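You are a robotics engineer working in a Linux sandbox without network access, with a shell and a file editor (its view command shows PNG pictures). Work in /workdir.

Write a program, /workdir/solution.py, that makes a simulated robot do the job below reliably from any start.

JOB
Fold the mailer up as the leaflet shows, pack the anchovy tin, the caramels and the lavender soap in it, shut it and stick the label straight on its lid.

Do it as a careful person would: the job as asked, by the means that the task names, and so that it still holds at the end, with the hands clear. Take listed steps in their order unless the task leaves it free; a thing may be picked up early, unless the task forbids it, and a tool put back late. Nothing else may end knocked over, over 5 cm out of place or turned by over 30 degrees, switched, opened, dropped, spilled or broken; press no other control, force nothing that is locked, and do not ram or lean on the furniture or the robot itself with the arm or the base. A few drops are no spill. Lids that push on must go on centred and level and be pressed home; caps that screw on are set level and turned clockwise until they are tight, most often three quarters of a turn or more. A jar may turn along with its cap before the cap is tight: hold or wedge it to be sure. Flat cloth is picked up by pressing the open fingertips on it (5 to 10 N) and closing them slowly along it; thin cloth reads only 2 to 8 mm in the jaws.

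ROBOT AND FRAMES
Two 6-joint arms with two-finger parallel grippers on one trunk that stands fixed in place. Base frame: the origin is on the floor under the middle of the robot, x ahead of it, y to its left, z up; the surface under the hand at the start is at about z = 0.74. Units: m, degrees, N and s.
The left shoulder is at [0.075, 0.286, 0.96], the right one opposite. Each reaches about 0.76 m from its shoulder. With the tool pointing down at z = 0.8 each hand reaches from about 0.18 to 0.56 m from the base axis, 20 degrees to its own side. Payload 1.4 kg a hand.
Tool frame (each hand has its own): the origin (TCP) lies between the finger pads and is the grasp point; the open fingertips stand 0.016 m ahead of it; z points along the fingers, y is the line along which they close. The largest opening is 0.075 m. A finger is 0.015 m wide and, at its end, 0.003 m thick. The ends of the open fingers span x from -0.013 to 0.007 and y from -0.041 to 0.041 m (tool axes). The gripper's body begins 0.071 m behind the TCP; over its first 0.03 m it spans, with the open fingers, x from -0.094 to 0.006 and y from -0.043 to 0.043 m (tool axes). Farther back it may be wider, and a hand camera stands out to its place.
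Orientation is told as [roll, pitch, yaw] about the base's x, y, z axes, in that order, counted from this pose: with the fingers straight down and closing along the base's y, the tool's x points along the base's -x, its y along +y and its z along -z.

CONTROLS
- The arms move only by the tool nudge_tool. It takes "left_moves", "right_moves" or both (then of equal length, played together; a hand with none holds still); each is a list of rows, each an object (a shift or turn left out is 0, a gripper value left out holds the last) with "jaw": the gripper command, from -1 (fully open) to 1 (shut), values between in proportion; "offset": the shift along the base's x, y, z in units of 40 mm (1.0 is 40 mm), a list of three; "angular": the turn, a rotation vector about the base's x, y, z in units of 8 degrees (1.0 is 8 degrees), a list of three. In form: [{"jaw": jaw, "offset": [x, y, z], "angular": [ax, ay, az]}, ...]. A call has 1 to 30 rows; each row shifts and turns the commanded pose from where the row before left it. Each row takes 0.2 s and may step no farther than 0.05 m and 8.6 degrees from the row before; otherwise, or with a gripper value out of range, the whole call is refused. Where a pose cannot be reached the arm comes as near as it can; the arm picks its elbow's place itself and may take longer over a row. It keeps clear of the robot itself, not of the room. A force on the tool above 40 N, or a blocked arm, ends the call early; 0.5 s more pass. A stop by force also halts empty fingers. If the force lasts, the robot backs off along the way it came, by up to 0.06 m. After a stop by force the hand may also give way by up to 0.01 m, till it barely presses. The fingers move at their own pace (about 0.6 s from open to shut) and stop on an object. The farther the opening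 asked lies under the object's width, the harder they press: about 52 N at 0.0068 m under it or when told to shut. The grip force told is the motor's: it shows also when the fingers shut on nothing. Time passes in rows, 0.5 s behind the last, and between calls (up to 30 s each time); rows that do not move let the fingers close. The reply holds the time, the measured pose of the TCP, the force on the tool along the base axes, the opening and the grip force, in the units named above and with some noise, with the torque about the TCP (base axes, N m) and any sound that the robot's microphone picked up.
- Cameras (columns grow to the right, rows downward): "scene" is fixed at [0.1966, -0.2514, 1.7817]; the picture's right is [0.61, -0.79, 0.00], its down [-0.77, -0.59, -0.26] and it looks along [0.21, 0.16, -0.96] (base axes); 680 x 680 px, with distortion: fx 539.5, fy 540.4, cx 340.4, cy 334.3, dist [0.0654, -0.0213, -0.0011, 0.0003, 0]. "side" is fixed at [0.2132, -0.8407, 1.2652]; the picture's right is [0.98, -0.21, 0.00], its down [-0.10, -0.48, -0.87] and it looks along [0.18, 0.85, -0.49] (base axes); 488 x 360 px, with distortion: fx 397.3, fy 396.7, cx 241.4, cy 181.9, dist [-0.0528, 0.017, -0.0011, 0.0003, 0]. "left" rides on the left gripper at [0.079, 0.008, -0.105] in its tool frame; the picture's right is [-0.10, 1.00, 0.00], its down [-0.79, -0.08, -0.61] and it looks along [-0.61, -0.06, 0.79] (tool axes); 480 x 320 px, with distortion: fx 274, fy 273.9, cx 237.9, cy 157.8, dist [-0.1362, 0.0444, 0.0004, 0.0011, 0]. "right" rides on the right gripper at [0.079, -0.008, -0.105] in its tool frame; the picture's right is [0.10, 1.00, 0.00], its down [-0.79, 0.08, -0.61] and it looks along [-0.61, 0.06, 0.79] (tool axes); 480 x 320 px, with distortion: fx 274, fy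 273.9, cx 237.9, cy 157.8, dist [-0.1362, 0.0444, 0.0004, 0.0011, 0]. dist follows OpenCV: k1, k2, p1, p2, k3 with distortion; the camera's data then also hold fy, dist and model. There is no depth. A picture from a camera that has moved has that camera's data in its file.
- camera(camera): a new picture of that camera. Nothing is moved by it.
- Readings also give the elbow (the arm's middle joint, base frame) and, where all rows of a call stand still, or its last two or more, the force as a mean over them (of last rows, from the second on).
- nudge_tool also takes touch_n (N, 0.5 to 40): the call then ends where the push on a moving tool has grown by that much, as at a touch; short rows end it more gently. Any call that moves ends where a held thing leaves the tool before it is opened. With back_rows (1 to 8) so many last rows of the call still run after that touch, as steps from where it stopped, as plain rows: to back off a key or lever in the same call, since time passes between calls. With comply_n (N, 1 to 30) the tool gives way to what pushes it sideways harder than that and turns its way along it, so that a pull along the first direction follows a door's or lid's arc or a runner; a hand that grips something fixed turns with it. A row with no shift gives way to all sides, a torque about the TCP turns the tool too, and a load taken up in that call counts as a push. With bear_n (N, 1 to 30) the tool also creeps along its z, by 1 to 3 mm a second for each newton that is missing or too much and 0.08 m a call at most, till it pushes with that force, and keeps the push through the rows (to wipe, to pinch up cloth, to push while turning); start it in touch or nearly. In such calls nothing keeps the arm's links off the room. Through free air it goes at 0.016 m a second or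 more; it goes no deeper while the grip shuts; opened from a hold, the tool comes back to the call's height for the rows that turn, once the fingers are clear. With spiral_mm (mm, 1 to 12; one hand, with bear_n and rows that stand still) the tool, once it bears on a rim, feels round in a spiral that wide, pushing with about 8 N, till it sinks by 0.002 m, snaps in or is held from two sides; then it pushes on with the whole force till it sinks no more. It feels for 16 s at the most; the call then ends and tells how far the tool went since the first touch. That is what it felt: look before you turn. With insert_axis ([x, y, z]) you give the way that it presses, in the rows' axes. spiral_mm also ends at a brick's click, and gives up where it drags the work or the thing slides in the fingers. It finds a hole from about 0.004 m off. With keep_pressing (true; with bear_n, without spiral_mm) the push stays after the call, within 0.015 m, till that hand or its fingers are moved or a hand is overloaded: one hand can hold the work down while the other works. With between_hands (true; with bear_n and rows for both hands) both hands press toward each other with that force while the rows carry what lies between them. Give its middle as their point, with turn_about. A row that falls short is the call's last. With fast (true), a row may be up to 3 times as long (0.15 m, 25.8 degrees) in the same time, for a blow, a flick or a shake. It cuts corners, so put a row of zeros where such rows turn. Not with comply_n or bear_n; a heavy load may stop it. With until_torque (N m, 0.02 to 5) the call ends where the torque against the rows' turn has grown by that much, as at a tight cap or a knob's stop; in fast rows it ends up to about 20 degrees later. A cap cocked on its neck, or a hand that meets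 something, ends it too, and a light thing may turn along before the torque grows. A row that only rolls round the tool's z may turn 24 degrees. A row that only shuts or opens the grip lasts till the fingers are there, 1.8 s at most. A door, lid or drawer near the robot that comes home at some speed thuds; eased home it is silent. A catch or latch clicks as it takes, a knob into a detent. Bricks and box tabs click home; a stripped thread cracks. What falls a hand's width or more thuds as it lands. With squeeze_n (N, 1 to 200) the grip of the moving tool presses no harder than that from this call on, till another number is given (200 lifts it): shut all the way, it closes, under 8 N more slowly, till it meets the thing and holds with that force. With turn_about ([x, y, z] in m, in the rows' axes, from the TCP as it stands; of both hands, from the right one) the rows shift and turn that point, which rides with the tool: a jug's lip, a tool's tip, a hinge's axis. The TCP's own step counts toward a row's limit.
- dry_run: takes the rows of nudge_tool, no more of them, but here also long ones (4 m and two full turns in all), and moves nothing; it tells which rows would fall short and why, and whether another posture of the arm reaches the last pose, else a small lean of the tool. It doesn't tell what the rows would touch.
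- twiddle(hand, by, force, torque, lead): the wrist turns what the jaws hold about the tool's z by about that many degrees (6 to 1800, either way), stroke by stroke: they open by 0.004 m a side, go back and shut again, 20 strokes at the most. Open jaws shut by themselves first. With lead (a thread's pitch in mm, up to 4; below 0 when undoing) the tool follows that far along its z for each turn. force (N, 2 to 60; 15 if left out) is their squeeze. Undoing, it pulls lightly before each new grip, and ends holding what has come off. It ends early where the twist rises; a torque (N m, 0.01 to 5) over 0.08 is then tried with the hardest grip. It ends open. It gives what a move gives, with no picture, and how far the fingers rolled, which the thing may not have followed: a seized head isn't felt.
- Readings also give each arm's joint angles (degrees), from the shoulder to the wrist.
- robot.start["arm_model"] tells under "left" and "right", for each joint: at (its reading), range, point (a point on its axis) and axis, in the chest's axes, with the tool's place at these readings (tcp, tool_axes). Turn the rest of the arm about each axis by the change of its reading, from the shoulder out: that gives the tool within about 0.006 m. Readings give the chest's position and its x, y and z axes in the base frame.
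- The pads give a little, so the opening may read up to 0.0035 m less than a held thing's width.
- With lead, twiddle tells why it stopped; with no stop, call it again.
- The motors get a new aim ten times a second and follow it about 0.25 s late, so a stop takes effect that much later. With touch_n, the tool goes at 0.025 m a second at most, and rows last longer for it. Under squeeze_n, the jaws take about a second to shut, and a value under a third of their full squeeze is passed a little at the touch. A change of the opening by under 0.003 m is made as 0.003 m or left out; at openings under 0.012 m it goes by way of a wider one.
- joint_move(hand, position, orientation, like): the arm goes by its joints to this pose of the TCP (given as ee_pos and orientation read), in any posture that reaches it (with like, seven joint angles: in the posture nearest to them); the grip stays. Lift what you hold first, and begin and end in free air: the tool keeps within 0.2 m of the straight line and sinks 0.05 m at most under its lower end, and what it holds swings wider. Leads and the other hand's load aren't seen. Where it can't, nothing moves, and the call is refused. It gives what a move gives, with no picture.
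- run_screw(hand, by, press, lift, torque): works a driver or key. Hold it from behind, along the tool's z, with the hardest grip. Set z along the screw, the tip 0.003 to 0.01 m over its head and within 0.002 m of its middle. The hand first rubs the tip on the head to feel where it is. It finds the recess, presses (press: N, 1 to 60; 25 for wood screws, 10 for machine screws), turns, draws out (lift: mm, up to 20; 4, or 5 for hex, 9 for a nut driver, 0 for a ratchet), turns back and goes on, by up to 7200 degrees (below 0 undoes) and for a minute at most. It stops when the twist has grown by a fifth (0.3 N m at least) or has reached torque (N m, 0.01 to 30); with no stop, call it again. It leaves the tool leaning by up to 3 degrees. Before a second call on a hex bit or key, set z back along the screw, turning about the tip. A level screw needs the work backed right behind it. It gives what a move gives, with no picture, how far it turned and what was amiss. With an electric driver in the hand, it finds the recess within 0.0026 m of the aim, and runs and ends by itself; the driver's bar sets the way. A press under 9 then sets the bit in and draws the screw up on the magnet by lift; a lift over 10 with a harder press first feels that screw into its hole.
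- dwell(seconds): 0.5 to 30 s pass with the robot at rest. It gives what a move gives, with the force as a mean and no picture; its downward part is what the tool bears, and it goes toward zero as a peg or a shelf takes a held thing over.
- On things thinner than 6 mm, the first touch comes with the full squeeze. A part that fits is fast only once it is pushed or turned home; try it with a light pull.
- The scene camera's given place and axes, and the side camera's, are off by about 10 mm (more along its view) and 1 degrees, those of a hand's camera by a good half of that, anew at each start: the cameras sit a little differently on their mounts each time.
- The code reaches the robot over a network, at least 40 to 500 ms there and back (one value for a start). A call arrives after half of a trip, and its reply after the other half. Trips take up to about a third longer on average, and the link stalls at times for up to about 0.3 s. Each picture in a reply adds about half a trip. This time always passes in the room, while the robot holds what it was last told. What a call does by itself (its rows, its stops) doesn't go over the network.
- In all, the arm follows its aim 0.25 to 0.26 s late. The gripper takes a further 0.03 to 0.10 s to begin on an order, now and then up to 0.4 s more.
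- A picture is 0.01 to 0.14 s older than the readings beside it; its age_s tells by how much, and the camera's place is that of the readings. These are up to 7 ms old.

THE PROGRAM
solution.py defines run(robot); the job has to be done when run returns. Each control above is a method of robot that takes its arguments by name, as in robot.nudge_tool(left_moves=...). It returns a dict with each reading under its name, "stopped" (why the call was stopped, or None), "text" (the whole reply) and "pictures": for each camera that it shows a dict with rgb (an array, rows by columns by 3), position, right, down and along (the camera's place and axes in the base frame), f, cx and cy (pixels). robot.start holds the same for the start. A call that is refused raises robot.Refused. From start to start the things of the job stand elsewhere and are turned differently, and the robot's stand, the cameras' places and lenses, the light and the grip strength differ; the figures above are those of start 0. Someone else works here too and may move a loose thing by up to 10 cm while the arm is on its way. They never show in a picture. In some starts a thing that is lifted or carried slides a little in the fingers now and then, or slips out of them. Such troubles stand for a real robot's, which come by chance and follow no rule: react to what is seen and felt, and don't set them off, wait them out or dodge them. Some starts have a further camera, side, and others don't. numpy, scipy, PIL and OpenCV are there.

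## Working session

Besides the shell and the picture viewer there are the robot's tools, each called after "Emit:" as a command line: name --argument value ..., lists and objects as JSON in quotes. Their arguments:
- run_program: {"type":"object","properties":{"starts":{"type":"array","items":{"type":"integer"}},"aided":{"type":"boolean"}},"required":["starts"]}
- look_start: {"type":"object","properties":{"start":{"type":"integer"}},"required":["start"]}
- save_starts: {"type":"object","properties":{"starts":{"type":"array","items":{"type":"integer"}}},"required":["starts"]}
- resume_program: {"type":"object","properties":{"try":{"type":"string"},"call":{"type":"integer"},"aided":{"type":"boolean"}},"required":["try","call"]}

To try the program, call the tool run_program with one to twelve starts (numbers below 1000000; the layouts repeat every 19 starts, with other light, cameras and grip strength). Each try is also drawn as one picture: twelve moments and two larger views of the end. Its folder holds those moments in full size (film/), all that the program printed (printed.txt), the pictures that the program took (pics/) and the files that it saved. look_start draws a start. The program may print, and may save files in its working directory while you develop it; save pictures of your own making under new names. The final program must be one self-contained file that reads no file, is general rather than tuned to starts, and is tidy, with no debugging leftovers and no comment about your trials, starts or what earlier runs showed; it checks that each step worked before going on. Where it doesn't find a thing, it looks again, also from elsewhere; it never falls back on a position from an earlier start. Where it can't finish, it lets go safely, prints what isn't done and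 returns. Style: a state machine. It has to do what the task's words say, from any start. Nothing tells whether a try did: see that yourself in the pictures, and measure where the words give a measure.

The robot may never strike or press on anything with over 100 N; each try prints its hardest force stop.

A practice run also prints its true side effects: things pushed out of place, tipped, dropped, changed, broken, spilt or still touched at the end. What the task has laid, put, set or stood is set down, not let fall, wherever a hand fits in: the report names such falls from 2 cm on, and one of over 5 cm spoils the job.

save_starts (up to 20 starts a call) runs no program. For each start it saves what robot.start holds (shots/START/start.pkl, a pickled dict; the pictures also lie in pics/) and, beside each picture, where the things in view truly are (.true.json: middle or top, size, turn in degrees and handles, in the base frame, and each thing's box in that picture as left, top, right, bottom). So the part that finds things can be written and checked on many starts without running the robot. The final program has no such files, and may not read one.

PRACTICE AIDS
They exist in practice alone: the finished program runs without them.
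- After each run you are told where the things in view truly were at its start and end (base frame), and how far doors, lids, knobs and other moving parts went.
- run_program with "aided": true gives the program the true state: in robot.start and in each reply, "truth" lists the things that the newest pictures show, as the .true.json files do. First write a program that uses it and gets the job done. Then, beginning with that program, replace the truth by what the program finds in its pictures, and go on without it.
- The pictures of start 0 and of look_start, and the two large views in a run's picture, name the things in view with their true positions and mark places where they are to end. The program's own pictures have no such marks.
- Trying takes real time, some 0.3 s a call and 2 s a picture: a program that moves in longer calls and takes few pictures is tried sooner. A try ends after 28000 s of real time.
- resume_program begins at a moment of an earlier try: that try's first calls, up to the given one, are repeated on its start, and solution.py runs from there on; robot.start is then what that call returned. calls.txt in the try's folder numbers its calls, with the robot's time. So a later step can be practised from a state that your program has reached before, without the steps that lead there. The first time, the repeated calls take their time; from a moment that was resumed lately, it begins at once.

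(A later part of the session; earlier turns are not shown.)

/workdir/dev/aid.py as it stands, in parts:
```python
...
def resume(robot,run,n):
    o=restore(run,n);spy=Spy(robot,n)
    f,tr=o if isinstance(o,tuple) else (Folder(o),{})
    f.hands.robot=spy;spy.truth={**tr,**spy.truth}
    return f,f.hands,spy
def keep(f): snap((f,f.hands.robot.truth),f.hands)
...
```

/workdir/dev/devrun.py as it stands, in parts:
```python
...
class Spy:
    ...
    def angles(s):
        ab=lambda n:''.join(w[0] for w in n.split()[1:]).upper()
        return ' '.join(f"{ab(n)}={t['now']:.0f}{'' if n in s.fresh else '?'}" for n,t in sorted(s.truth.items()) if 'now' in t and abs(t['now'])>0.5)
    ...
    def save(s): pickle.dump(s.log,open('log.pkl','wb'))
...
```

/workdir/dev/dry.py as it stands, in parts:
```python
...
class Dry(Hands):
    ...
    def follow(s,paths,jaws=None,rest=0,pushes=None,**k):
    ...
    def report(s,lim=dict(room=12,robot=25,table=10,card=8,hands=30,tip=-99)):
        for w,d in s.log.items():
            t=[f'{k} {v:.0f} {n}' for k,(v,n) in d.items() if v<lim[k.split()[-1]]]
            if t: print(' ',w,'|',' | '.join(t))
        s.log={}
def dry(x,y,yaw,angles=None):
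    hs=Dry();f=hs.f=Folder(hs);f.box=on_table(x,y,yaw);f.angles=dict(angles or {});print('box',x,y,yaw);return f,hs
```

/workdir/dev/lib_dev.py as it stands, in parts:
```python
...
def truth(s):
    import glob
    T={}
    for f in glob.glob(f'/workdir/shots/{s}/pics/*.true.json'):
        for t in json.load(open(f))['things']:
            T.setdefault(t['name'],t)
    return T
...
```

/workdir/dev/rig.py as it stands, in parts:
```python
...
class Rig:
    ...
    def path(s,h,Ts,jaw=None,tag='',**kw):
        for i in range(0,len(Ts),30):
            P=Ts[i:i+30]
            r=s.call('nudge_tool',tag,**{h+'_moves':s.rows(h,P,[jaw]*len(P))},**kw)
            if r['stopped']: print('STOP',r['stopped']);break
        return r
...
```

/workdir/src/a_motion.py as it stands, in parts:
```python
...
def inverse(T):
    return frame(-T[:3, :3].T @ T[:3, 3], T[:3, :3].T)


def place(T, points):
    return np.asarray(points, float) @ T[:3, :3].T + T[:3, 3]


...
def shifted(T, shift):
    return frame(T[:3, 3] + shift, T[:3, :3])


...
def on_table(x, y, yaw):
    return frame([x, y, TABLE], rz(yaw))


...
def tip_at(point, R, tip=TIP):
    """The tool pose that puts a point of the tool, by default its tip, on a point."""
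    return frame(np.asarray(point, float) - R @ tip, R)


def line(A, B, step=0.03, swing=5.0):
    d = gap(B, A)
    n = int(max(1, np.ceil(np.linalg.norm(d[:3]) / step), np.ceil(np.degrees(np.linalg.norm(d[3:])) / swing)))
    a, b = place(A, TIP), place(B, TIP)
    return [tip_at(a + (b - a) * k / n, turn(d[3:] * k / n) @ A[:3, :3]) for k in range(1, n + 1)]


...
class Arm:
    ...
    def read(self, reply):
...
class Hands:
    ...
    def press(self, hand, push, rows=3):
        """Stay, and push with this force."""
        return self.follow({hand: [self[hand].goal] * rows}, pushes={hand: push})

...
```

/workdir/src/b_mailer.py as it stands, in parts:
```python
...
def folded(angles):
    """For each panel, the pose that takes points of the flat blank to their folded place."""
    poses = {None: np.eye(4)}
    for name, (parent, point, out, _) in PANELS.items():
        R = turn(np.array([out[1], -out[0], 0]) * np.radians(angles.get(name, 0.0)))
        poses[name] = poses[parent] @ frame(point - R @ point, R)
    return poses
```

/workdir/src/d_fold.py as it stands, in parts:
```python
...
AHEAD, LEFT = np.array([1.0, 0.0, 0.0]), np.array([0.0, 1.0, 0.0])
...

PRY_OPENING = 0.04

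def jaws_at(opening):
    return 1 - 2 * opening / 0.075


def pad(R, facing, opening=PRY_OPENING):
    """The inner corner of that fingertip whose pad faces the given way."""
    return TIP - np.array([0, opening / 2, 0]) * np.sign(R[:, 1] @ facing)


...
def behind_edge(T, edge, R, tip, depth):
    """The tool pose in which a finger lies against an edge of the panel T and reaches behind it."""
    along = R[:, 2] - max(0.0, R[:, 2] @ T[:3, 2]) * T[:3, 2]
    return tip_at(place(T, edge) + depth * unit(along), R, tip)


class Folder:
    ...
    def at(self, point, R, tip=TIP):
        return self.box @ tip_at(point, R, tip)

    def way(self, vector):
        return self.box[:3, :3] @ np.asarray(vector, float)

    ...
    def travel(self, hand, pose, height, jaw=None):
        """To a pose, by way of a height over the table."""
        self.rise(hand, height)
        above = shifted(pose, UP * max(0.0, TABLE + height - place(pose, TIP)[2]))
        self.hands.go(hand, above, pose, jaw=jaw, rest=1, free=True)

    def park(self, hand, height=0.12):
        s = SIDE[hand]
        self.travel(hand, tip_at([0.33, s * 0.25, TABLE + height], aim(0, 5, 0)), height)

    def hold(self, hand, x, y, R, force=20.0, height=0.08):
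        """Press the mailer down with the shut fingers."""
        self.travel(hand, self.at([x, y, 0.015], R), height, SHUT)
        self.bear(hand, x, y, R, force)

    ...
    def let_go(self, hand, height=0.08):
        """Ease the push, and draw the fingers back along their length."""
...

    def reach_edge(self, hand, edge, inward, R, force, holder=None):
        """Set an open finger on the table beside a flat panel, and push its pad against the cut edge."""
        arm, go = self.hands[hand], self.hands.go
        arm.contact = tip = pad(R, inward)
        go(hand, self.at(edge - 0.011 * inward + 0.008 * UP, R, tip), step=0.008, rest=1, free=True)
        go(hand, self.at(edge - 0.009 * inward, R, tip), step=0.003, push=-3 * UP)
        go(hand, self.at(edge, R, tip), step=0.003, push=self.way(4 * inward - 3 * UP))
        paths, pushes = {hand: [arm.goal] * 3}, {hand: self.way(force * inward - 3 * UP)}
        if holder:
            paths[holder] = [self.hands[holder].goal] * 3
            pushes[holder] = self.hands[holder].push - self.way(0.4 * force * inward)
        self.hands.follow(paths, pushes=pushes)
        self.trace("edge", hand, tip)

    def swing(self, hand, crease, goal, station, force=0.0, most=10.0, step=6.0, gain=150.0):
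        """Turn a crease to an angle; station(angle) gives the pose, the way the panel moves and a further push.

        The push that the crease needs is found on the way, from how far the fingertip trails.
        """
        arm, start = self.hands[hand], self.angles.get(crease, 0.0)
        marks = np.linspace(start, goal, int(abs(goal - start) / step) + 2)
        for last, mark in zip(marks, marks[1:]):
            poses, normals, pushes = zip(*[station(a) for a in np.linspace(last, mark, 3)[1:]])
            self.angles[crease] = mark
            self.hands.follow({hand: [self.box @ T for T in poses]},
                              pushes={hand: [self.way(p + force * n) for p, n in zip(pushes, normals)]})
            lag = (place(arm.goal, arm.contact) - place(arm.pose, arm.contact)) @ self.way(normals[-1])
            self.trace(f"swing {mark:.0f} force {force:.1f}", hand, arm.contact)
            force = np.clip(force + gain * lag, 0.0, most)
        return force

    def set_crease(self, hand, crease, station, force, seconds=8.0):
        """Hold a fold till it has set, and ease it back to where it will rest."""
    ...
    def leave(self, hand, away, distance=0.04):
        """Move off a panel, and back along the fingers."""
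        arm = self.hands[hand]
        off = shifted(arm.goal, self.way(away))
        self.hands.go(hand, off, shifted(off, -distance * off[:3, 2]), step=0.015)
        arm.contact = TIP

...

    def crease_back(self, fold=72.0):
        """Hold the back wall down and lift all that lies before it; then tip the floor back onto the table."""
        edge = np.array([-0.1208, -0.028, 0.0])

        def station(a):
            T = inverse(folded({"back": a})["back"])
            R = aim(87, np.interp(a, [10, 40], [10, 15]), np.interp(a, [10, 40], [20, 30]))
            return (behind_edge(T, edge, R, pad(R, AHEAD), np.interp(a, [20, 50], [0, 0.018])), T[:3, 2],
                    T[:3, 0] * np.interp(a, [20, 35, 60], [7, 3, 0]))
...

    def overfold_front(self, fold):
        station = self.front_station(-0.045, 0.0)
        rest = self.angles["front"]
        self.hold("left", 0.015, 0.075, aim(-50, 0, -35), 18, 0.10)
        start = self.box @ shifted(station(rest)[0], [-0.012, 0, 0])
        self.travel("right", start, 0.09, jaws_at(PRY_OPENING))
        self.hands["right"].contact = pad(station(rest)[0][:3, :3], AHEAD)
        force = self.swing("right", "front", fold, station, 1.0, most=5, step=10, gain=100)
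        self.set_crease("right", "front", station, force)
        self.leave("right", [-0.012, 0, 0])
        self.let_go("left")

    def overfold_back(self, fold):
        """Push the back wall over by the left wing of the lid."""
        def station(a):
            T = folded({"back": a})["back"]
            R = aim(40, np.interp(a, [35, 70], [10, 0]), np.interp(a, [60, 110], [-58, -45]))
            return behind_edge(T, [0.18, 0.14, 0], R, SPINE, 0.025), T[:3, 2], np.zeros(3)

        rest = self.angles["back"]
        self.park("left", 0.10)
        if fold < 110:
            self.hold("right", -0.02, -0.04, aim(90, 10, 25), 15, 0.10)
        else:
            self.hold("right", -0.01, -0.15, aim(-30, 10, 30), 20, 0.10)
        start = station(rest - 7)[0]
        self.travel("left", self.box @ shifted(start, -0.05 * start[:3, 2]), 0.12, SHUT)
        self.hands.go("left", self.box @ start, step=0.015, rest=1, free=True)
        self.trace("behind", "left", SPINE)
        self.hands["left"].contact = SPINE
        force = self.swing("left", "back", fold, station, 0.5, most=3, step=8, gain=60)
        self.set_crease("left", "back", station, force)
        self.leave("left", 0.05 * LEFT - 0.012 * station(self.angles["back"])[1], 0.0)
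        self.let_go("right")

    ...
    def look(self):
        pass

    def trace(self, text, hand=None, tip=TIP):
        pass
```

```bash
cd /workdir; python3 - <<'EOF'
s=open('src/d_fold.py').read()
a=s.index("    def reach_edge(");b=s.index("    def swing(")
s=s[:a]+'''    def reach_edge(self, hand, edge, inward, R, force):
        """Set an open finger on the table beside a flat panel and push its pad against the cut edge.

        Gives the height at which the fingertip reads there.
        """
        arm, go = self.hands[hand], self.hands.go
        arm.contact = tip = pad(R, inward)
        go(hand, self.at(edge - 0.011 * inward + 0.008 * UP, R, tip), step=0.008, rest=1, free=True)
        go(hand, self.at(edge - 0.009 * inward, R, tip), step=0.003, push=-2.5 * UP, rest=1)
        ground = np.clip(place(arm.pose, tip)[2] - TABLE, -0.003, 0.004)
        self.trace("down", hand, tip)
        go(hand, self.at(edge - 0.008 * inward + ground * UP, R, tip), push=-1.0 * UP)
        go(hand, self.at(edge + ground * UP, R, tip), step=0.002, push=self.way(3 * inward - 1.0 * UP))
        self.hands.press(hand, self.way(force * inward - 1.5 * UP))
        self.trace("edge", hand, tip)
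        return ground

'''+s[b:]
a=s.index("    def crease_back(");b=s.index("    def overfold_front(")
s=s[:a]+'''    def crease_walls(self, back=62.0, front=70.0):
        """Crease the back wall by lifting all that lies before it, and the front wall on the way down."""
        edge, ground = np.array([-0.1208, -0.025, 0.0]), 0.0

        def lifting(a):
            T = inverse(folded({"back": a})["back"])
            R = aim(88, np.interp(a, [15, 45], [5, 24]), np.interp(a, [20, 50], [8, 24]))
            pose = behind_edge(T, edge, R, pad(R, AHEAD), np.interp(a, [20, 50], [-ground, 0.016]))
            return pose, T[:3, 2], T[:3, 0] * np.interp(a, [20, 35, 60], [6, 3, 0])

        def resting(a):
            T = inverse(folded({"back": a})["back"])
            R = aim(88, 24, 24)
            return behind_edge(T, edge, R, pad(R, AHEAD), 0.016), T[:3, 2], np.zeros(3)

        self.travel("right", self.box @ shifted(lifting(0)[0], [-0.012, 0, 0.03]), 0.06, OPEN)
        self.hold("left", 0.092, 0.015, aim(-72, -5, -38), 18)
        self.look()
        self.lifted = True
        ground = self.reach_edge("right", edge, AHEAD, lifting(0)[0][:3, :3], 6)
        self.swing("right", "back", 20, lifting, 0.5, most=4, step=3, gain=80)
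        self.hands.press("left", -12 * UP)
        force = self.swing("right", "back", back, lifting, 1.0, most=3, step=6, gain=50)
        self.set_crease("right", "back", resting, force, 6)

        rest = self.angles["back"]
        self.let_go("left", 0.06)

        def on_floor(a):
            R = aim(np.interp(a, [10, 35], [-20, -65]), 0, -32)
            return self.at(place(inverse(folded({"back": a})["back"]), [0.015, 0.02, CARD + 0.001]), R)

        self.hands.go("left", shifted(on_floor(rest), 0.02 * UP), on_floor(rest), step=0.015, rest=1)
        self.trace("over", "left")
        down = np.linspace(rest, 7, 12)
        self.hands.follow({"left": [on_floor(a) for a in down], "right": [self.box @ resting(a - 1)[0] for a in down]})
        self.trace("tipped", "right", self.hands["right"].contact)
        self.lifted, self.angles["front"] = False, 20.0
        station = self.front_station(edge[1])
        pose, normal, push = station(20)
        self.hands.follow({"left": line(on_floor(7), on_floor(0), 0.0012), "right": [self.box @ pose] * 5},
                          pushes={"left": -22 * UP, "right": self.way(push + 2 * normal)})
        self.trace("pressed", "right", self.hands["right"].contact)
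        self.swing("right", "front", 40, station, 2.5, most=8, step=5, gain=150)
        self.hands.press("left", -15 * UP)
        force = self.swing("right", "front", front, station, 2.5, most=5, step=8, gain=100)
        self.set_crease("right", "front", station, force, 5)
        self.leave("right", [-0.008, 0, 0], 0.03)
        self.let_go("left")

    def front_station(self, y, along=3.0):
        def station(a):
            T = folded({"front": a})["front"]
            R = aim(88, np.interp(a, [60, 110, 150], [24, 5, 0]), 24)
            return (behind_edge(T, [-0.1208, y, 0], R, pad(R, AHEAD), 0.015), T[:3, 2],
                    T[:3, 0] * np.interp(a, [25, 55], [along, 0]))
        return station

'''+s[b:]
s=s.replace("self.front_station(-0.045, 0.0)","self.front_station(-0.045, 1.5)").replace("PRY_OPENING = 0.04","PRY_OPENING = 0.075")
s=s.replace('''        self.park("left", 0.10)
        if fold''','''        self.hands.go("left", tip_at([0.33, 0.25, TABLE + 0.1], aim(0, 10, -20)))
        if fold''')
s=s.replace('''        self.leave("left", 0.05 * LEFT - 0.012 * station(self.angles["back"])[1], 0.0)''','''        pose, normal, _ = station(self.angles["back"] - 6)
        self.hands.go("left", self.box @ tip_at(place(pose, TIP) + 0.05 * LEFT, aim(40, 10, -50)))
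        self.hands["left"].contact = TIP''')
open('src/d_fold.py','w').write(s)
EOF
cat > dev/t6.py <<'EOF'
from dry import *
for pose in ((0.377,-0.011,-7),(0.372,0,5)):
    f,hs=dry(*pose)
    f.crease_walls();f.overfold_front(140);f.overfold_back(100);f.overfold_back(143);hs.report()
EOF
cd dev; python3 t6.py
```

```text
box 0.377 -0.011 -7
  crease_walls:169 | l card -15 cam/left front ear | r card -8 finger/front
  overfold_back:218/travel | l room 3 j3
  overfold_back:219 | l room 8 j4
  overfold_back:222/swing | l card 2 finger/left wing
  overfold_back:223/set_crease | l card 2 finger/left wing
box 0.372 0 5
  crease_walls:169 | l card -15 cam/left front ear | r card -8 finger/front
  overfold_back:222/swing | l card 2 finger/left wing
  overfold_back:223/set_crease | l card 2 finger/left wing
```

```bash
cd /workdir; cat > solution.py <<'EOF'
import sys; sys.path.insert(0,'/workdir/dev')
from aid import *
def run(robot):
    f,hs,spy=resume(robot,17,24)
    try:
        f.let_go('left');f.look()
        f.crease_walls();f.look();keep(f)
        if f.angles['front']<20: return
        f.overfold_front(140);f.look();keep(f)
        f.overfold_back(100);f.look();keep(f)
        f.overfold_back(145);f.look();keep(f)
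    except Trouble as e: print('TROUBLE',e)
    finally: spy.save()
EOF
```

```text
(no output)
```

Emit:
resume_program --try "runs/017_start5" --call 24 --aided true

```text
start 5: the program ran to its end; ended at 76 s after 25 calls; force stops 0; side effects: gp box back is still touched; picture: runs/026_start5/film.png
truly, at the start (base frame, m): mailer middle [0.387, -0.059, 0.741], turned -102.0 degrees; anchovy tin middle [0.393, 0.273, 0.749], turned -74.0 degrees; mailer inside top [0.391, -0.06, 0.743], turned -102.0 degrees; caramels middle [0.613, 0.199, 0.749], turned 107.0 degrees; lavender soap middle [0.326, -0.37, 0.749], turned 77.0 degrees; label middle [0.448, -0.416, 0.815], turned -95.0 degrees; mailer left front ear middle [0.326, 0.078, 0.741], turned to -0.0 degrees (shut 90.0, open 0.0); mailer front wall middle [0.299, -0.04, 0.741], turned to 0.0 degrees (shut 90.0, open 0.0); mailer left outer wall middle [0.415, 0.068, 0.741], turned to -0.0 degrees (shut 90.0, open 0.0); mailer right front ear middle [0.274, -0.159, 0.741], turned to -0.0 degrees (shut 90.0, open 0.0); mailer left wall top middle [0.422, 0.102, 0.741], turned to 0.0 degrees (shut 90.0, open 0.0); mailer right outer wall middle [0.359, -0.186, 0.741], turned to -0.0 degrees (shut 90.0, open 0.0); mailer right wall top middle [0.352, -0.22, 0.741], turned to 0.0 degrees (shut 90.0, open 0.0); mailer left inner wall middle [0.429, 0.135, 0.741], turned to 0.0 degrees (shut 90.0, open 0.0); mailer right inner wall middle [0.345, -0.254, 0.741], turned to 0.0 degrees (shut 90.0, open 0.0); mailer right back ear middle [0.448, -0.197, 0.741], turned to 0.0 degrees (shut 90.0, open 0.0)
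truly, at the end (base frame, m): mailer middle [0.377, -0.011, 0.742], turned -97.0 degrees; anchovy tin middle [0.393, 0.273, 0.749], turned -74.0 degrees; mailer inside top [0.381, -0.011, 0.743], turned -97.0 degrees; caramels middle [0.613, 0.199, 0.749], turned 107.0 degrees; lavender soap middle [0.326, -0.37, 0.749], turned 77.0 degrees; label middle [0.448, -0.416, 0.815], turned -95.0 degrees; mailer back wall middle [0.467, -0.022, 0.741], turned to 0.0 degrees (shut 90.0, open 0.0); mailer front wall middle [0.288, 0.001, 0.742], turned to -0.0 degrees (shut 90.0, open 0.0); mailer lid middle [0.555, -0.033, 0.742], turned to 0.0 degrees (shut 90.0, open 0.0); mailer left back ear middle [0.481, 0.099, 0.742], turned to 0.0 degrees (shut 90.0, open 0.0); mailer left lid wing middle [0.57, 0.077, 0.742], turned to 0.0 degrees (shut 90.0, open 0.0); mailer right front ear middle [0.274, -0.12, 0.742], turned to 0.0 degrees (shut 90.0, open 0.0); mailer right outer wall middle [0.361, -0.14, 0.742], turned to 0.0 degrees (shut 90.0, open 0.0); mailer left outer wall middle [0.393, 0.118, 0.742], turned to 0.0 degrees (shut 90.0, open 0.0); mailer right back ear middle [0.451, -0.142, 0.742], turned to 0.0 degrees (shut 90.0, open 0.0); mailer right lid wing middle [0.542, -0.142, 0.742], turned to 0.0 degrees (shut 90.0, open 0.0)
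truly, parts that move: mailer left front ear turns from 90 (shut) to 0 (open) degrees: -0 at the start, -0 to -0 on the way, 0 at the end; mailer front wall turns from 90 (shut) to 0 (open) degrees: 0 at the start, 0 to 0 on the way, -0 at the end; mailer left outer wall turns from 90 (shut) to 0 (open) degrees: -0 at the start, -0 to -0 on the way, 0 at the end; mailer right front ear turns from 90 (shut) to 0 (open) degrees: -0 at the start, -0 to -0 on the way, 0 at the end; mailer left wall top turns from 90 (shut) to 0 (open) degrees: 0 at the start, 0 to 0 on the way, -0 at the end; mailer right outer wall turns from 90 (shut) to 0 (open) degrees: -0 at the start, -0 to -0 on the way, 0 at the end; mailer right wall top turns from 90 (shut) to 0 (open) degrees: 0 at the start, 0 to 0 on the way, -0 at the end; mailer left inner wall turns from 90 (shut) to 0 (open) degrees: 0 at the start, 0 to 0 on the way, -0 at the end
[29] see  |  | 377 -11 741 y-7 t0
[37] see  |  | 377 -11 742 y-7 t0
[39] down r [-132.5  -25.5    1.1] miss [ 2.7  0.5 -1.1] felt [ 0.4 -0.  -3.1] |  | 377 -11 742 y-7 t0
[42] edge r [-117.9  -23.8    1.2] miss [-2.9 -1.2 -0.1] felt [ 5.5 -0.  -1.4] |  | 377 -11 742 y-7 t0
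[43] swing 3 force 0.5 r [-95.7 -18.2  13.2] miss [-25.1  -7.   -3.1] felt [ 2.3  0.3 -0.3] |  | 377 -11 742 y-7 t0
[44] swing 6 force 0.2 r [-86.5 -13.9  20.9] miss [-33.6 -11.2  -1.9] felt [ 0.5 -0.5  1.7] |  | 377 -11 742 y-7 t0
[45] swing 9 force 0.0 r [-85.9 -13.2  28.6] miss [-33.2 -11.9  -0.7] felt [ 0.3 -0.9  2.1] |  | 377 -11 742 y-7 t0
[46] swing 11 force 0.0 r [-84.8 -13.7  37. ] miss [-32.8 -11.4  -0.3] felt [ 0.4 -0.7  1.6] |  | 377 -11 742 y-7 t0
[47] swing 14 force 0.0 r [-83.9 -14.8  45. ] miss [-31.8 -10.4   0.4] felt [ 0.2 -0.9  2.1] |  | 377 -11 742 y-7 t0
[48] swing 17 force 0.0 r [-79.7 -18.   52.5] miss [-33.6  -7.2   1.6] felt [-0.2 -0.3  2.4] |  | 377 -11 742 y-7 t0
   [49] >> right hand out of reach, approached as far as the arm can: row 1 (row 1: the arm would meet the other arm; short by 0.004 m and 1.0 degrees)
TROUBLE an arm fell short of its path
```

```bash
cd /workdir; cat > solution.py <<'EOF'
import sys; sys.path.insert(0,'/workdir/dev')
from aid import *
def run(robot):
    f,hs,spy=resume(robot,17,24);arm=hs['right'];go=hs.go;h='right'
    try:
        f.let_go('left');f.look()
        f.travel(h,f.at([-0.135,-0.025,0.03],aim(90,5,5),pad(aim(90,5,5),AHEAD)),0.06,OPEN)
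        f.hold('left',0.025,0.03,aim(-20,0,-30),20);f.look()
        keep(f)
        for ah,le,down,along,w in ((5,10,3,6,.075),(5,8,1,6,.075),(5,0,3,6,.075),(5,0,1,6,.075),(5,-8,3,6,.075),(3,0,6,6,.075),(5,10,6,6,.075),(12,0,3,6,.075),(20,0,3,6,.075),(5,20,3,6,.075),(5,0,3,3.5,.075),(10,0,3,6,0),(18,0,3,6,0),(5,0,3,10,.075)):
            m=spy.truth['mailer'];f.box=on_table(*m['centre'][:2],m['yaw']+90);I=inverse(f.box)
            R=aim(90,ah,le);tip=pad(R,AHEAD,w) if w else pad(R,-AHEAD,0.006);arm.contact=tip;edge=np.array([-0.1208,-0.03,0])
            go(h,f.at(edge-0.010*AHEAD+0.02*UP,R,tip),f.at(edge-0.010*AHEAD+0.008*UP,R,tip),step=0.01,jaw=jaws_at(w),rest=2,free=True)
            go(h,f.at(edge-0.008*AHEAD,R,tip),step=0.003,push=-1*UP)
            go(h,f.at(edge+0.0005*UP,R,tip),step=0.002,push=f.way(3*AHEAD-0.5*UP))
            hs.press(h,f.way(2*AHEAD-down*UP));hs.press(h,f.way(along*AHEAD-down*UP))
            out=['%.1f %.1f'%tuple(place(I@arm.pose,tip)[[0,2]]*1e3)]
            hs.press(h,f.way(along*AHEAD+0.5*UP),5);out.append('%.1f %.1f'%tuple(place(I@arm.pose,tip)[[0,2]]*1e3))
            last=0
            for z in (0.003,0.007,0.012):
                hs.follow({h:[f.at(edge+k*UP,R,tip) for k in np.linspace(last,z,5)[1:]]},pushes={h:f.way(along*AHEAD+(0.5+z*100)*UP)});last=z
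                p=place(I@arm.pose,tip)*1e3;out.append('%.1f %.1f FW%.1f'%(p[0],p[2],spy.truth['mailer front wall']['now']))
                if p[0]>-108: break
            print((ah,le,down,along,w),' | '.join(out))
            go(h,f.at(edge-0.015*AHEAD+0.018*UP,R,tip),step=0.005)
    except Trouble as e: print('TROUBLE',e)
    finally: spy.save()
EOF
```

```text
(no output)
```

Emit:
resume_program --try "runs/017_start5" --call 24 --aided true

```text
start 5: the program ran to its end; ended at 129 s after 58 calls; force stops 0; side effects: gp box is still touched; gp box front is still touched; picture: runs/027_start5/film.png
truly, at the start (base frame, m): mailer middle [0.387, -0.059, 0.741], turned -102.0 degrees; anchovy tin middle [0.393, 0.273, 0.749], turned -74.0 degrees; mailer inside top [0.391, -0.06, 0.743], turned -102.0 degrees; caramels middle [0.613, 0.199, 0.749], turned 107.0 degrees; lavender soap middle [0.326, -0.37, 0.749], turned 77.0 degrees; label middle [0.448, -0.416, 0.815], turned -95.0 degrees; mailer left front ear middle [0.326, 0.078, 0.741], turned to -0.0 degrees (shut 90.0, open 0.0); mailer front wall middle [0.299, -0.04, 0.741], turned to 0.0 degrees (shut 90.0, open 0.0); mailer left outer wall middle [0.415, 0.068, 0.741], turned to -0.0 degrees (shut 90.0, open 0.0); mailer right front ear middle [0.274, -0.159, 0.741], turned to -0.0 degrees (shut 90.0, open 0.0); mailer left wall top middle [0.422, 0.102, 0.741], turned to 0.0 degrees (shut 90.0, open 0.0); mailer right outer wall middle [0.359, -0.186, 0.741], turned to -0.0 degrees (shut 90.0, open 0.0); mailer right wall top middle [0.352, -0.22, 0.741], turned to 0.0 degrees (shut 90.0, open 0.0); mailer left inner wall middle [0.429, 0.135, 0.741], turned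 to 0.0 degrees (shut 90.0, open 0.0); mailer right inner wall middle [0.345, -0.254, 0.741], turned to 0.0 degrees (shut 90.0, open 0.0); mailer right back ear middle [0.448, -0.197, 0.741], turned to 0.0 degrees (shut 90.0, open 0.0)
truly, at the end (base frame, m): mailer middle [0.378, -0.011, 0.741], turned -97.0 degrees; anchovy tin middle [0.393, 0.273, 0.749], turned -74.0 degrees; mailer inside top [0.382, -0.011, 0.743], turned -97.0 degrees; caramels middle [0.613, 0.199, 0.749], turned 107.0 degrees; lavender soap middle [0.326, -0.37, 0.749], turned 77.0 degrees; label middle [0.448, -0.416, 0.815], turned -95.0 degrees; mailer front wall middle [0.288, 0.0, 0.742], turned to 0.2 degrees (shut 90.0, open 0.0); mailer back wall middle [0.468, -0.022, 0.741], turned to 0.0 degrees (shut 90.0, open 0.0); mailer right front ear middle [0.274, -0.12, 0.742], turned to 0.0 degrees (shut 90.0, open 0.0); mailer left outer wall middle [0.393, 0.118, 0.741], turned to 0.0 degrees (shut 90.0, open 0.0); mailer left back ear middle [0.481, 0.099, 0.742], turned to 0.0 degrees (shut 90.0, open 0.0); mailer left wall top middle [0.397, 0.153, 0.742], turned to -0.0 degrees (shut 90.0, open 0.0); mailer right outer wall middle [0.362, -0.14, 0.741], turned to 0.0 degrees (shut 90.0, open 0.0); mailer left front ear middle [0.304, 0.12, 0.742], turned to 0.0 degrees (shut 90.0, open 0.0); mailer right wall top middle [0.358, -0.174, 0.742], turned to -0.0 degrees (shut 90.0, open 0.0); mailer lid middle [0.556, -0.032, 0.741], turned to -0.0 degrees (shut 90.0, open 0.0)
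truly, parts that move: mailer left front ear turns from 90 (shut) to 0 (open) degrees: -0 at the start, -0 to -0 on the way, 0 at the end; mailer front wall turns from 90 (shut) to 0 (open) degrees: 0 at the start, 0 to 7.5 on the way, 0.2 at the end; mailer left outer wall turns from 90 (shut) to 0 (open) degrees: -0 at the start, -0 to -0 on the way, 0 at the end; mailer right front ear turns from 90 (shut) to 0 (open) degrees: -0 at the start, -0 to -0 on the way, 0 at the end; mailer left wall top turns from 90 (shut) to 0 (open) degrees: 0 at the start, 0 to 0 on the way, -0 at the end; mailer right outer wall turns from 90 (shut) to 0 (open) degrees: -0 at the start, -0 to -0 on the way, 0 at the end; mailer right wall top turns from 90 (shut) to 0 (open) degrees: 0 at the start, 0 to 0 on the way, -0 at the end; mailer left inner wall turns from 90 (shut) to 0 (open) degrees: 0 at the start, 0 to 0 on the way, -0 at the end
[29] see  |  | 377 -11 741 y-7 t0
[37] see  |  | 377 -11 741 y-7 t0
--- snapshot at call 37
(5, 10, 3, 6, 0.075) -118.0 1.2 | -117.9 1.4 | -117.8 1.9 FW0.1 | -117.7 4.3 FW2.2 | -117.6 8.5 FW6.0
(5, 8, 1, 6, 0.075) -117.9 1.3 | -117.8 1.4 | -117.6 1.9 FW0.2 | -117.5 4.5 FW2.8 | -117.3 9.2 FW6.7
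(5, 0, 3, 6, 0.075) -118.0 0.4 | -117.8 0.6 | -117.6 2.4 FW1.6 | -117.7 4.9 FW3.7 | -117.2 9.1 FW7.5
(5, 0, 1, 6, 0.075) -117.8 0.6 | -117.6 0.6 | -117.4 1.9 FW0.9 | -117.2 3.5 FW2.3 | -117.0 8.8 FW7.0
   [82] >> right hand out of reach, approached as far as the arm can: row 3 (row 3: the arm would meet the other arm; short by 0.007 m and 2.0 degrees)
TROUBLE an arm fell short of its path
```

```bash
cd /workdir; python3 - <<'EOF'
s=open('src/d_fold.py').read()
s=s.replace("most=10.0, step=6.0, gain=150.0):","most=10.0, step=6.0, gain=150.0, rows=3):")
s=s.replace("np.linspace(last, mark, 3)[1:]])","np.linspace(last, mark, rows + 1)[1:]])")
s=s.replace('''        self.swing("right", "back", 20, lifting, 0.5, most=4, step=3, gain=80)
''','''        self.hands.press("right", self.way(6 * AHEAD + 0.5 * UP), 5)
        self.swing("right", "back", 4, lifting, 0.5, gain=0, step=2, rows=6)
        self.swing("right", "back", 22, lifting, 1.0, most=3, step=3, gain=50, rows=6)
''')
s=s.replace('most=3, step=6, gain=50)','most=3, step=6, gain=50, rows=5)')
open('src/d_fold.py','w').write(s)
EOF
cat > solution.py <<'EOF'
import sys; sys.path.insert(0,'/workdir/dev')
from aid import *
def run(robot):
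    f,hs,spy=resume(robot,17,24)
    try:
        f.let_go('left');f.look()
        f.crease_walls();f.look();keep(f)
        if f.angles['front']<20: return
        f.overfold_front(140);f.look();keep(f)
        f.overfold_back(100);f.look();keep(f)
        f.overfold_back(145);f.look();keep(f)
    except Trouble as e: print('TROUBLE',e)
    finally: spy.save()
EOF
```

```text
(no output)
```

Emit:
resume_program --try "runs/017_start5" --call 24 --aided true

```text
start 5: the program ran to its end; ended at 150 s after 63 calls; force stops 0; side effects: none; picture: runs/028_start5/film.png
truly, at the start (base frame, m): mailer middle [0.387, -0.059, 0.741], turned -102.0 degrees; anchovy tin middle [0.393, 0.273, 0.749], turned -74.0 degrees; mailer inside top [0.391, -0.06, 0.743], turned -102.0 degrees; caramels middle [0.613, 0.199, 0.749], turned 107.0 degrees; lavender soap middle [0.326, -0.37, 0.749], turned 77.0 degrees; label middle [0.448, -0.416, 0.815], turned -95.0 degrees; mailer left front ear middle [0.326, 0.078, 0.741], turned to -0.0 degrees (shut 90.0, open 0.0); mailer front wall middle [0.299, -0.04, 0.741], turned to 0.0 degrees (shut 90.0, open 0.0); mailer left outer wall middle [0.415, 0.068, 0.741], turned to -0.0 degrees (shut 90.0, open 0.0); mailer right front ear middle [0.274, -0.159, 0.741], turned to -0.0 degrees (shut 90.0, open 0.0); mailer left wall top middle [0.422, 0.102, 0.741], turned to 0.0 degrees (shut 90.0, open 0.0); mailer right outer wall middle [0.359, -0.186, 0.741], turned to -0.0 degrees (shut 90.0, open 0.0); mailer right wall top middle [0.352, -0.22, 0.741], turned to 0.0 degrees (shut 90.0, open 0.0); mailer left inner wall middle [0.429, 0.135, 0.741], turned to 0.0 degrees (shut 90.0, open 0.0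); mailer right inner wall middle [0.345, -0.254, 0.741], turned to 0.0 degrees (shut 90.0, open 0.0); mailer right back ear middle [0.448, -0.197, 0.741], turned to 0.0 degrees (shut 90.0, open 0.0)
truly, at the end (base frame, m): mailer middle [0.379, -0.008, 0.741], turned -98.0 degrees; anchovy tin middle [0.393, 0.273, 0.749], turned -74.0 degrees; mailer inside top [0.383, -0.009, 0.743], turned -98.0 degrees; caramels middle [0.613, 0.199, 0.749], turned 107.0 degrees; lavender soap middle [0.326, -0.37, 0.749], turned 77.0 degrees; label middle [0.448, -0.416, 0.815], turned -95.0 degrees; mailer front wall middle [0.29, 0.003, 0.742], turned to 0.0 degrees (shut 90.0, open 0.0); mailer right front ear middle [0.275, -0.117, 0.742], turned to 0.0 degrees (shut 90.0, open 0.0); mailer left outer wall middle [0.397, 0.12, 0.742], turned to 0.0 degrees (shut 90.0, open 0.0); mailer left back ear middle [0.484, 0.1, 0.742], turned to 0.0 degrees (shut 90.0, open 0.0); mailer left wall top middle [0.401, 0.155, 0.742], turned to -0.0 degrees (shut 90.0, open 0.0); mailer back wall middle [0.469, -0.02, 0.741], turned to -0.0 degrees (shut 90.0, open 0.0); mailer right outer wall middle [0.362, -0.137, 0.742], turned to 0.0 degrees (shut 90.0, open 0.0); mailer left front ear middle [0.307, 0.123, 0.742], turned to 0.0 degrees (shut 90.0, open 0.0); mailer left inner wall middle [0.406, 0.189, 0.742], turned to -0.0 degrees (shut 90.0, open 0.0); mailer right wall top middle [0.358, -0.172, 0.742], turned to -0.0 degrees (shut 90.0, open 0.0)
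truly, parts that move: mailer left front ear turns from 90 (shut) to 0 (open) degrees: -0 at the start, -0 to -0 on the way, 0 at the end; mailer front wall turns from 90 (shut) to 0 (open) degrees: 0 at the start, 0 to 0 on the way, 0 at the end; mailer left outer wall turns from 90 (shut) to 0 (open) degrees: -0 at the start, -0 to -0 on the way, 0 at the end; mailer right front ear turns from 90 (shut) to 0 (open) degrees: -0 at the start, -0 to -0 on the way, 0 at the end; mailer left wall top turns from 90 (shut) to 0 (open) degrees: 0 at the start, 0 to 0 on the way, -0 at the end; mailer right outer wall turns from 90 (shut) to 0 (open) degrees: -0 at the start, -0 to -0 on the way, 0 at the end; mailer right wall top turns from 90 (shut) to 0 (open) degrees: 0 at the start, 0 to 0 on the way, -0 at the end; mailer left inner wall turns from 90 (shut) to 0 (open) degrees: 0 at the start, 0 to 0 on the way, -0 at the end
 742 y-7 t0
[56] swing 33 force 0.5 r [-68.9 -16.5  87.6] miss [-21.1  -6.8   5.6] felt [-1.1 -1.3  6.4] |  | 377 -11 742 y-7 t0
[57] swing 39 force 0.1 r [-63.8 -16.9  98.5] miss [-14.2  -5.1   6.6] felt [-1.3 -1.7  6.7] |  | 377 -11 742 y-7 t0
[58] swing 45 force 0.0 r [-54.1 -16.7 108.8] miss [-10.2  -3.7   7.3] felt [-2.  -2.3  7.6] |  | 377 -11 742 y-7 t0
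[59] swing 51 force 0.0 r [-43.9 -18.3 116.1] miss [-6.1 -0.4 10. ] felt [-2.  -2.3  6.9] |  | 377 -11 742 y-7 t0
[60] swing 56 force 0.1 r [-29.2 -15.  128.8] miss [-6.4 -3.7  8.1] felt [-2.1 -2.4  6.1] |  | 377 -11 742 y-7 t0
[61] swing 62 force 0.0 r [-15.2 -13.6 137.7] miss [-5.1 -5.1  8.5] felt [-1.9 -2.4  5.6] |  | 377 -11 742 y-7 t0
[62] held r [-14.4 -13.3 138.5] miss [-5.9 -5.4  7.8] felt [-1.6 -2.2  5.1] |  | 377 -11 742 y-7 t0
[63] eased r [-87.6 -17.9  70.9] miss [-1.4 -0.8  9.5] felt [-1.9 -3.1  9.9] |  | 377 -11 742 y-7 t0
[67] over l [23.  19.1 29. ] miss [ 1.5  0.9 -0.2] felt [0.  0.5 0.7] |  | 377 -11 742 y-7 t0
[68] tipped r [-107.7  -13.9    4.1] miss [-5.9 -4.8  1.4] felt [-2.5 -3.1 10.7] |  | 379 -9 742 y-7 t0
[69] pressed r [-92.9 -13.7   7.7] miss [-18.7  -5.4   1.1] felt [-4.6 -6.2 20.3] |  | 379 -8 741 y-8 t0
[70] swing 24 force 2.5 r [-86.5  -7.6  14.9] miss [-23.6 -11.5  -2. ] felt [-5.4 -7.  19.9] |  | 379 -8 741 y-8 t0
[71] swing 28 force 0.8 r [-86.9 -10.3  15.3] miss [-21.4  -8.8   1.4] felt [-6.4 -7.1 19. ] |  | 379 -8 741 y-8 t0
[72] swing 32 force 0.0 r [-90.9 -15.   14.8] miss [-15.3  -4.    5.7] felt [-5.7 -6.3 18. ] |  | 379 -8 741 y-8 t0
[73] swing 36 force 0.0 r [-92.1 -17.3  15.7] miss [-11.8  -1.8   8.4] felt [-5.5 -6.3 18.6] |  | 379 -8 741 y-8 t0
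[74] swing 40 force 0.0 r [-91.6 -16.8  19. ] miss [-9.7 -2.3  8.6] felt [-5.1 -6.2 17.9] |  | 379 -8 741 y-8 t0
[76] swing 48 force 2.5 r [-76.4  -7.4  34.2] miss [-19.5 -11.7  -0.6] felt [-5.  -6.5 17.3] |  | 379 -8 741 y-8 t0
[77] swing 55 force 1.0 r [-78.3 -12.1  33.5] miss [-11.4  -7.    5.2] felt [-5.  -6.  16.1] |  | 379 -8 741 y-8 t0
[78] swing 62 force 0.4 r [-74.3 -13.6  37.1] miss [-8.7 -5.5  5.9] felt [-3.7 -4.5 12.2] |  | 379 -8 741 y-8 t0
[79] swing 70 force 0.0 r [-70.1 -14.3  38.5] miss [-6.7 -4.7  7.5] felt [-2.4 -3.3  8.3] |  | 379 -8 741 y-8 t0
[80] held r [-70.7 -14.2  38.9] miss [-6.1 -4.8  7.2] felt [-1.7 -2.6  6.6] |  | 379 -8 741 y-8 t0
[81] eased r [-99.  -16.7  16. ] miss [-4.8 -2.3  8.5] felt [-3.9 -5.4 16.8] |  | 379 -8 741 y-8 t0
[87] see  |  | 379 -8 741 y-8 t0
--- snapshot at call 87
```

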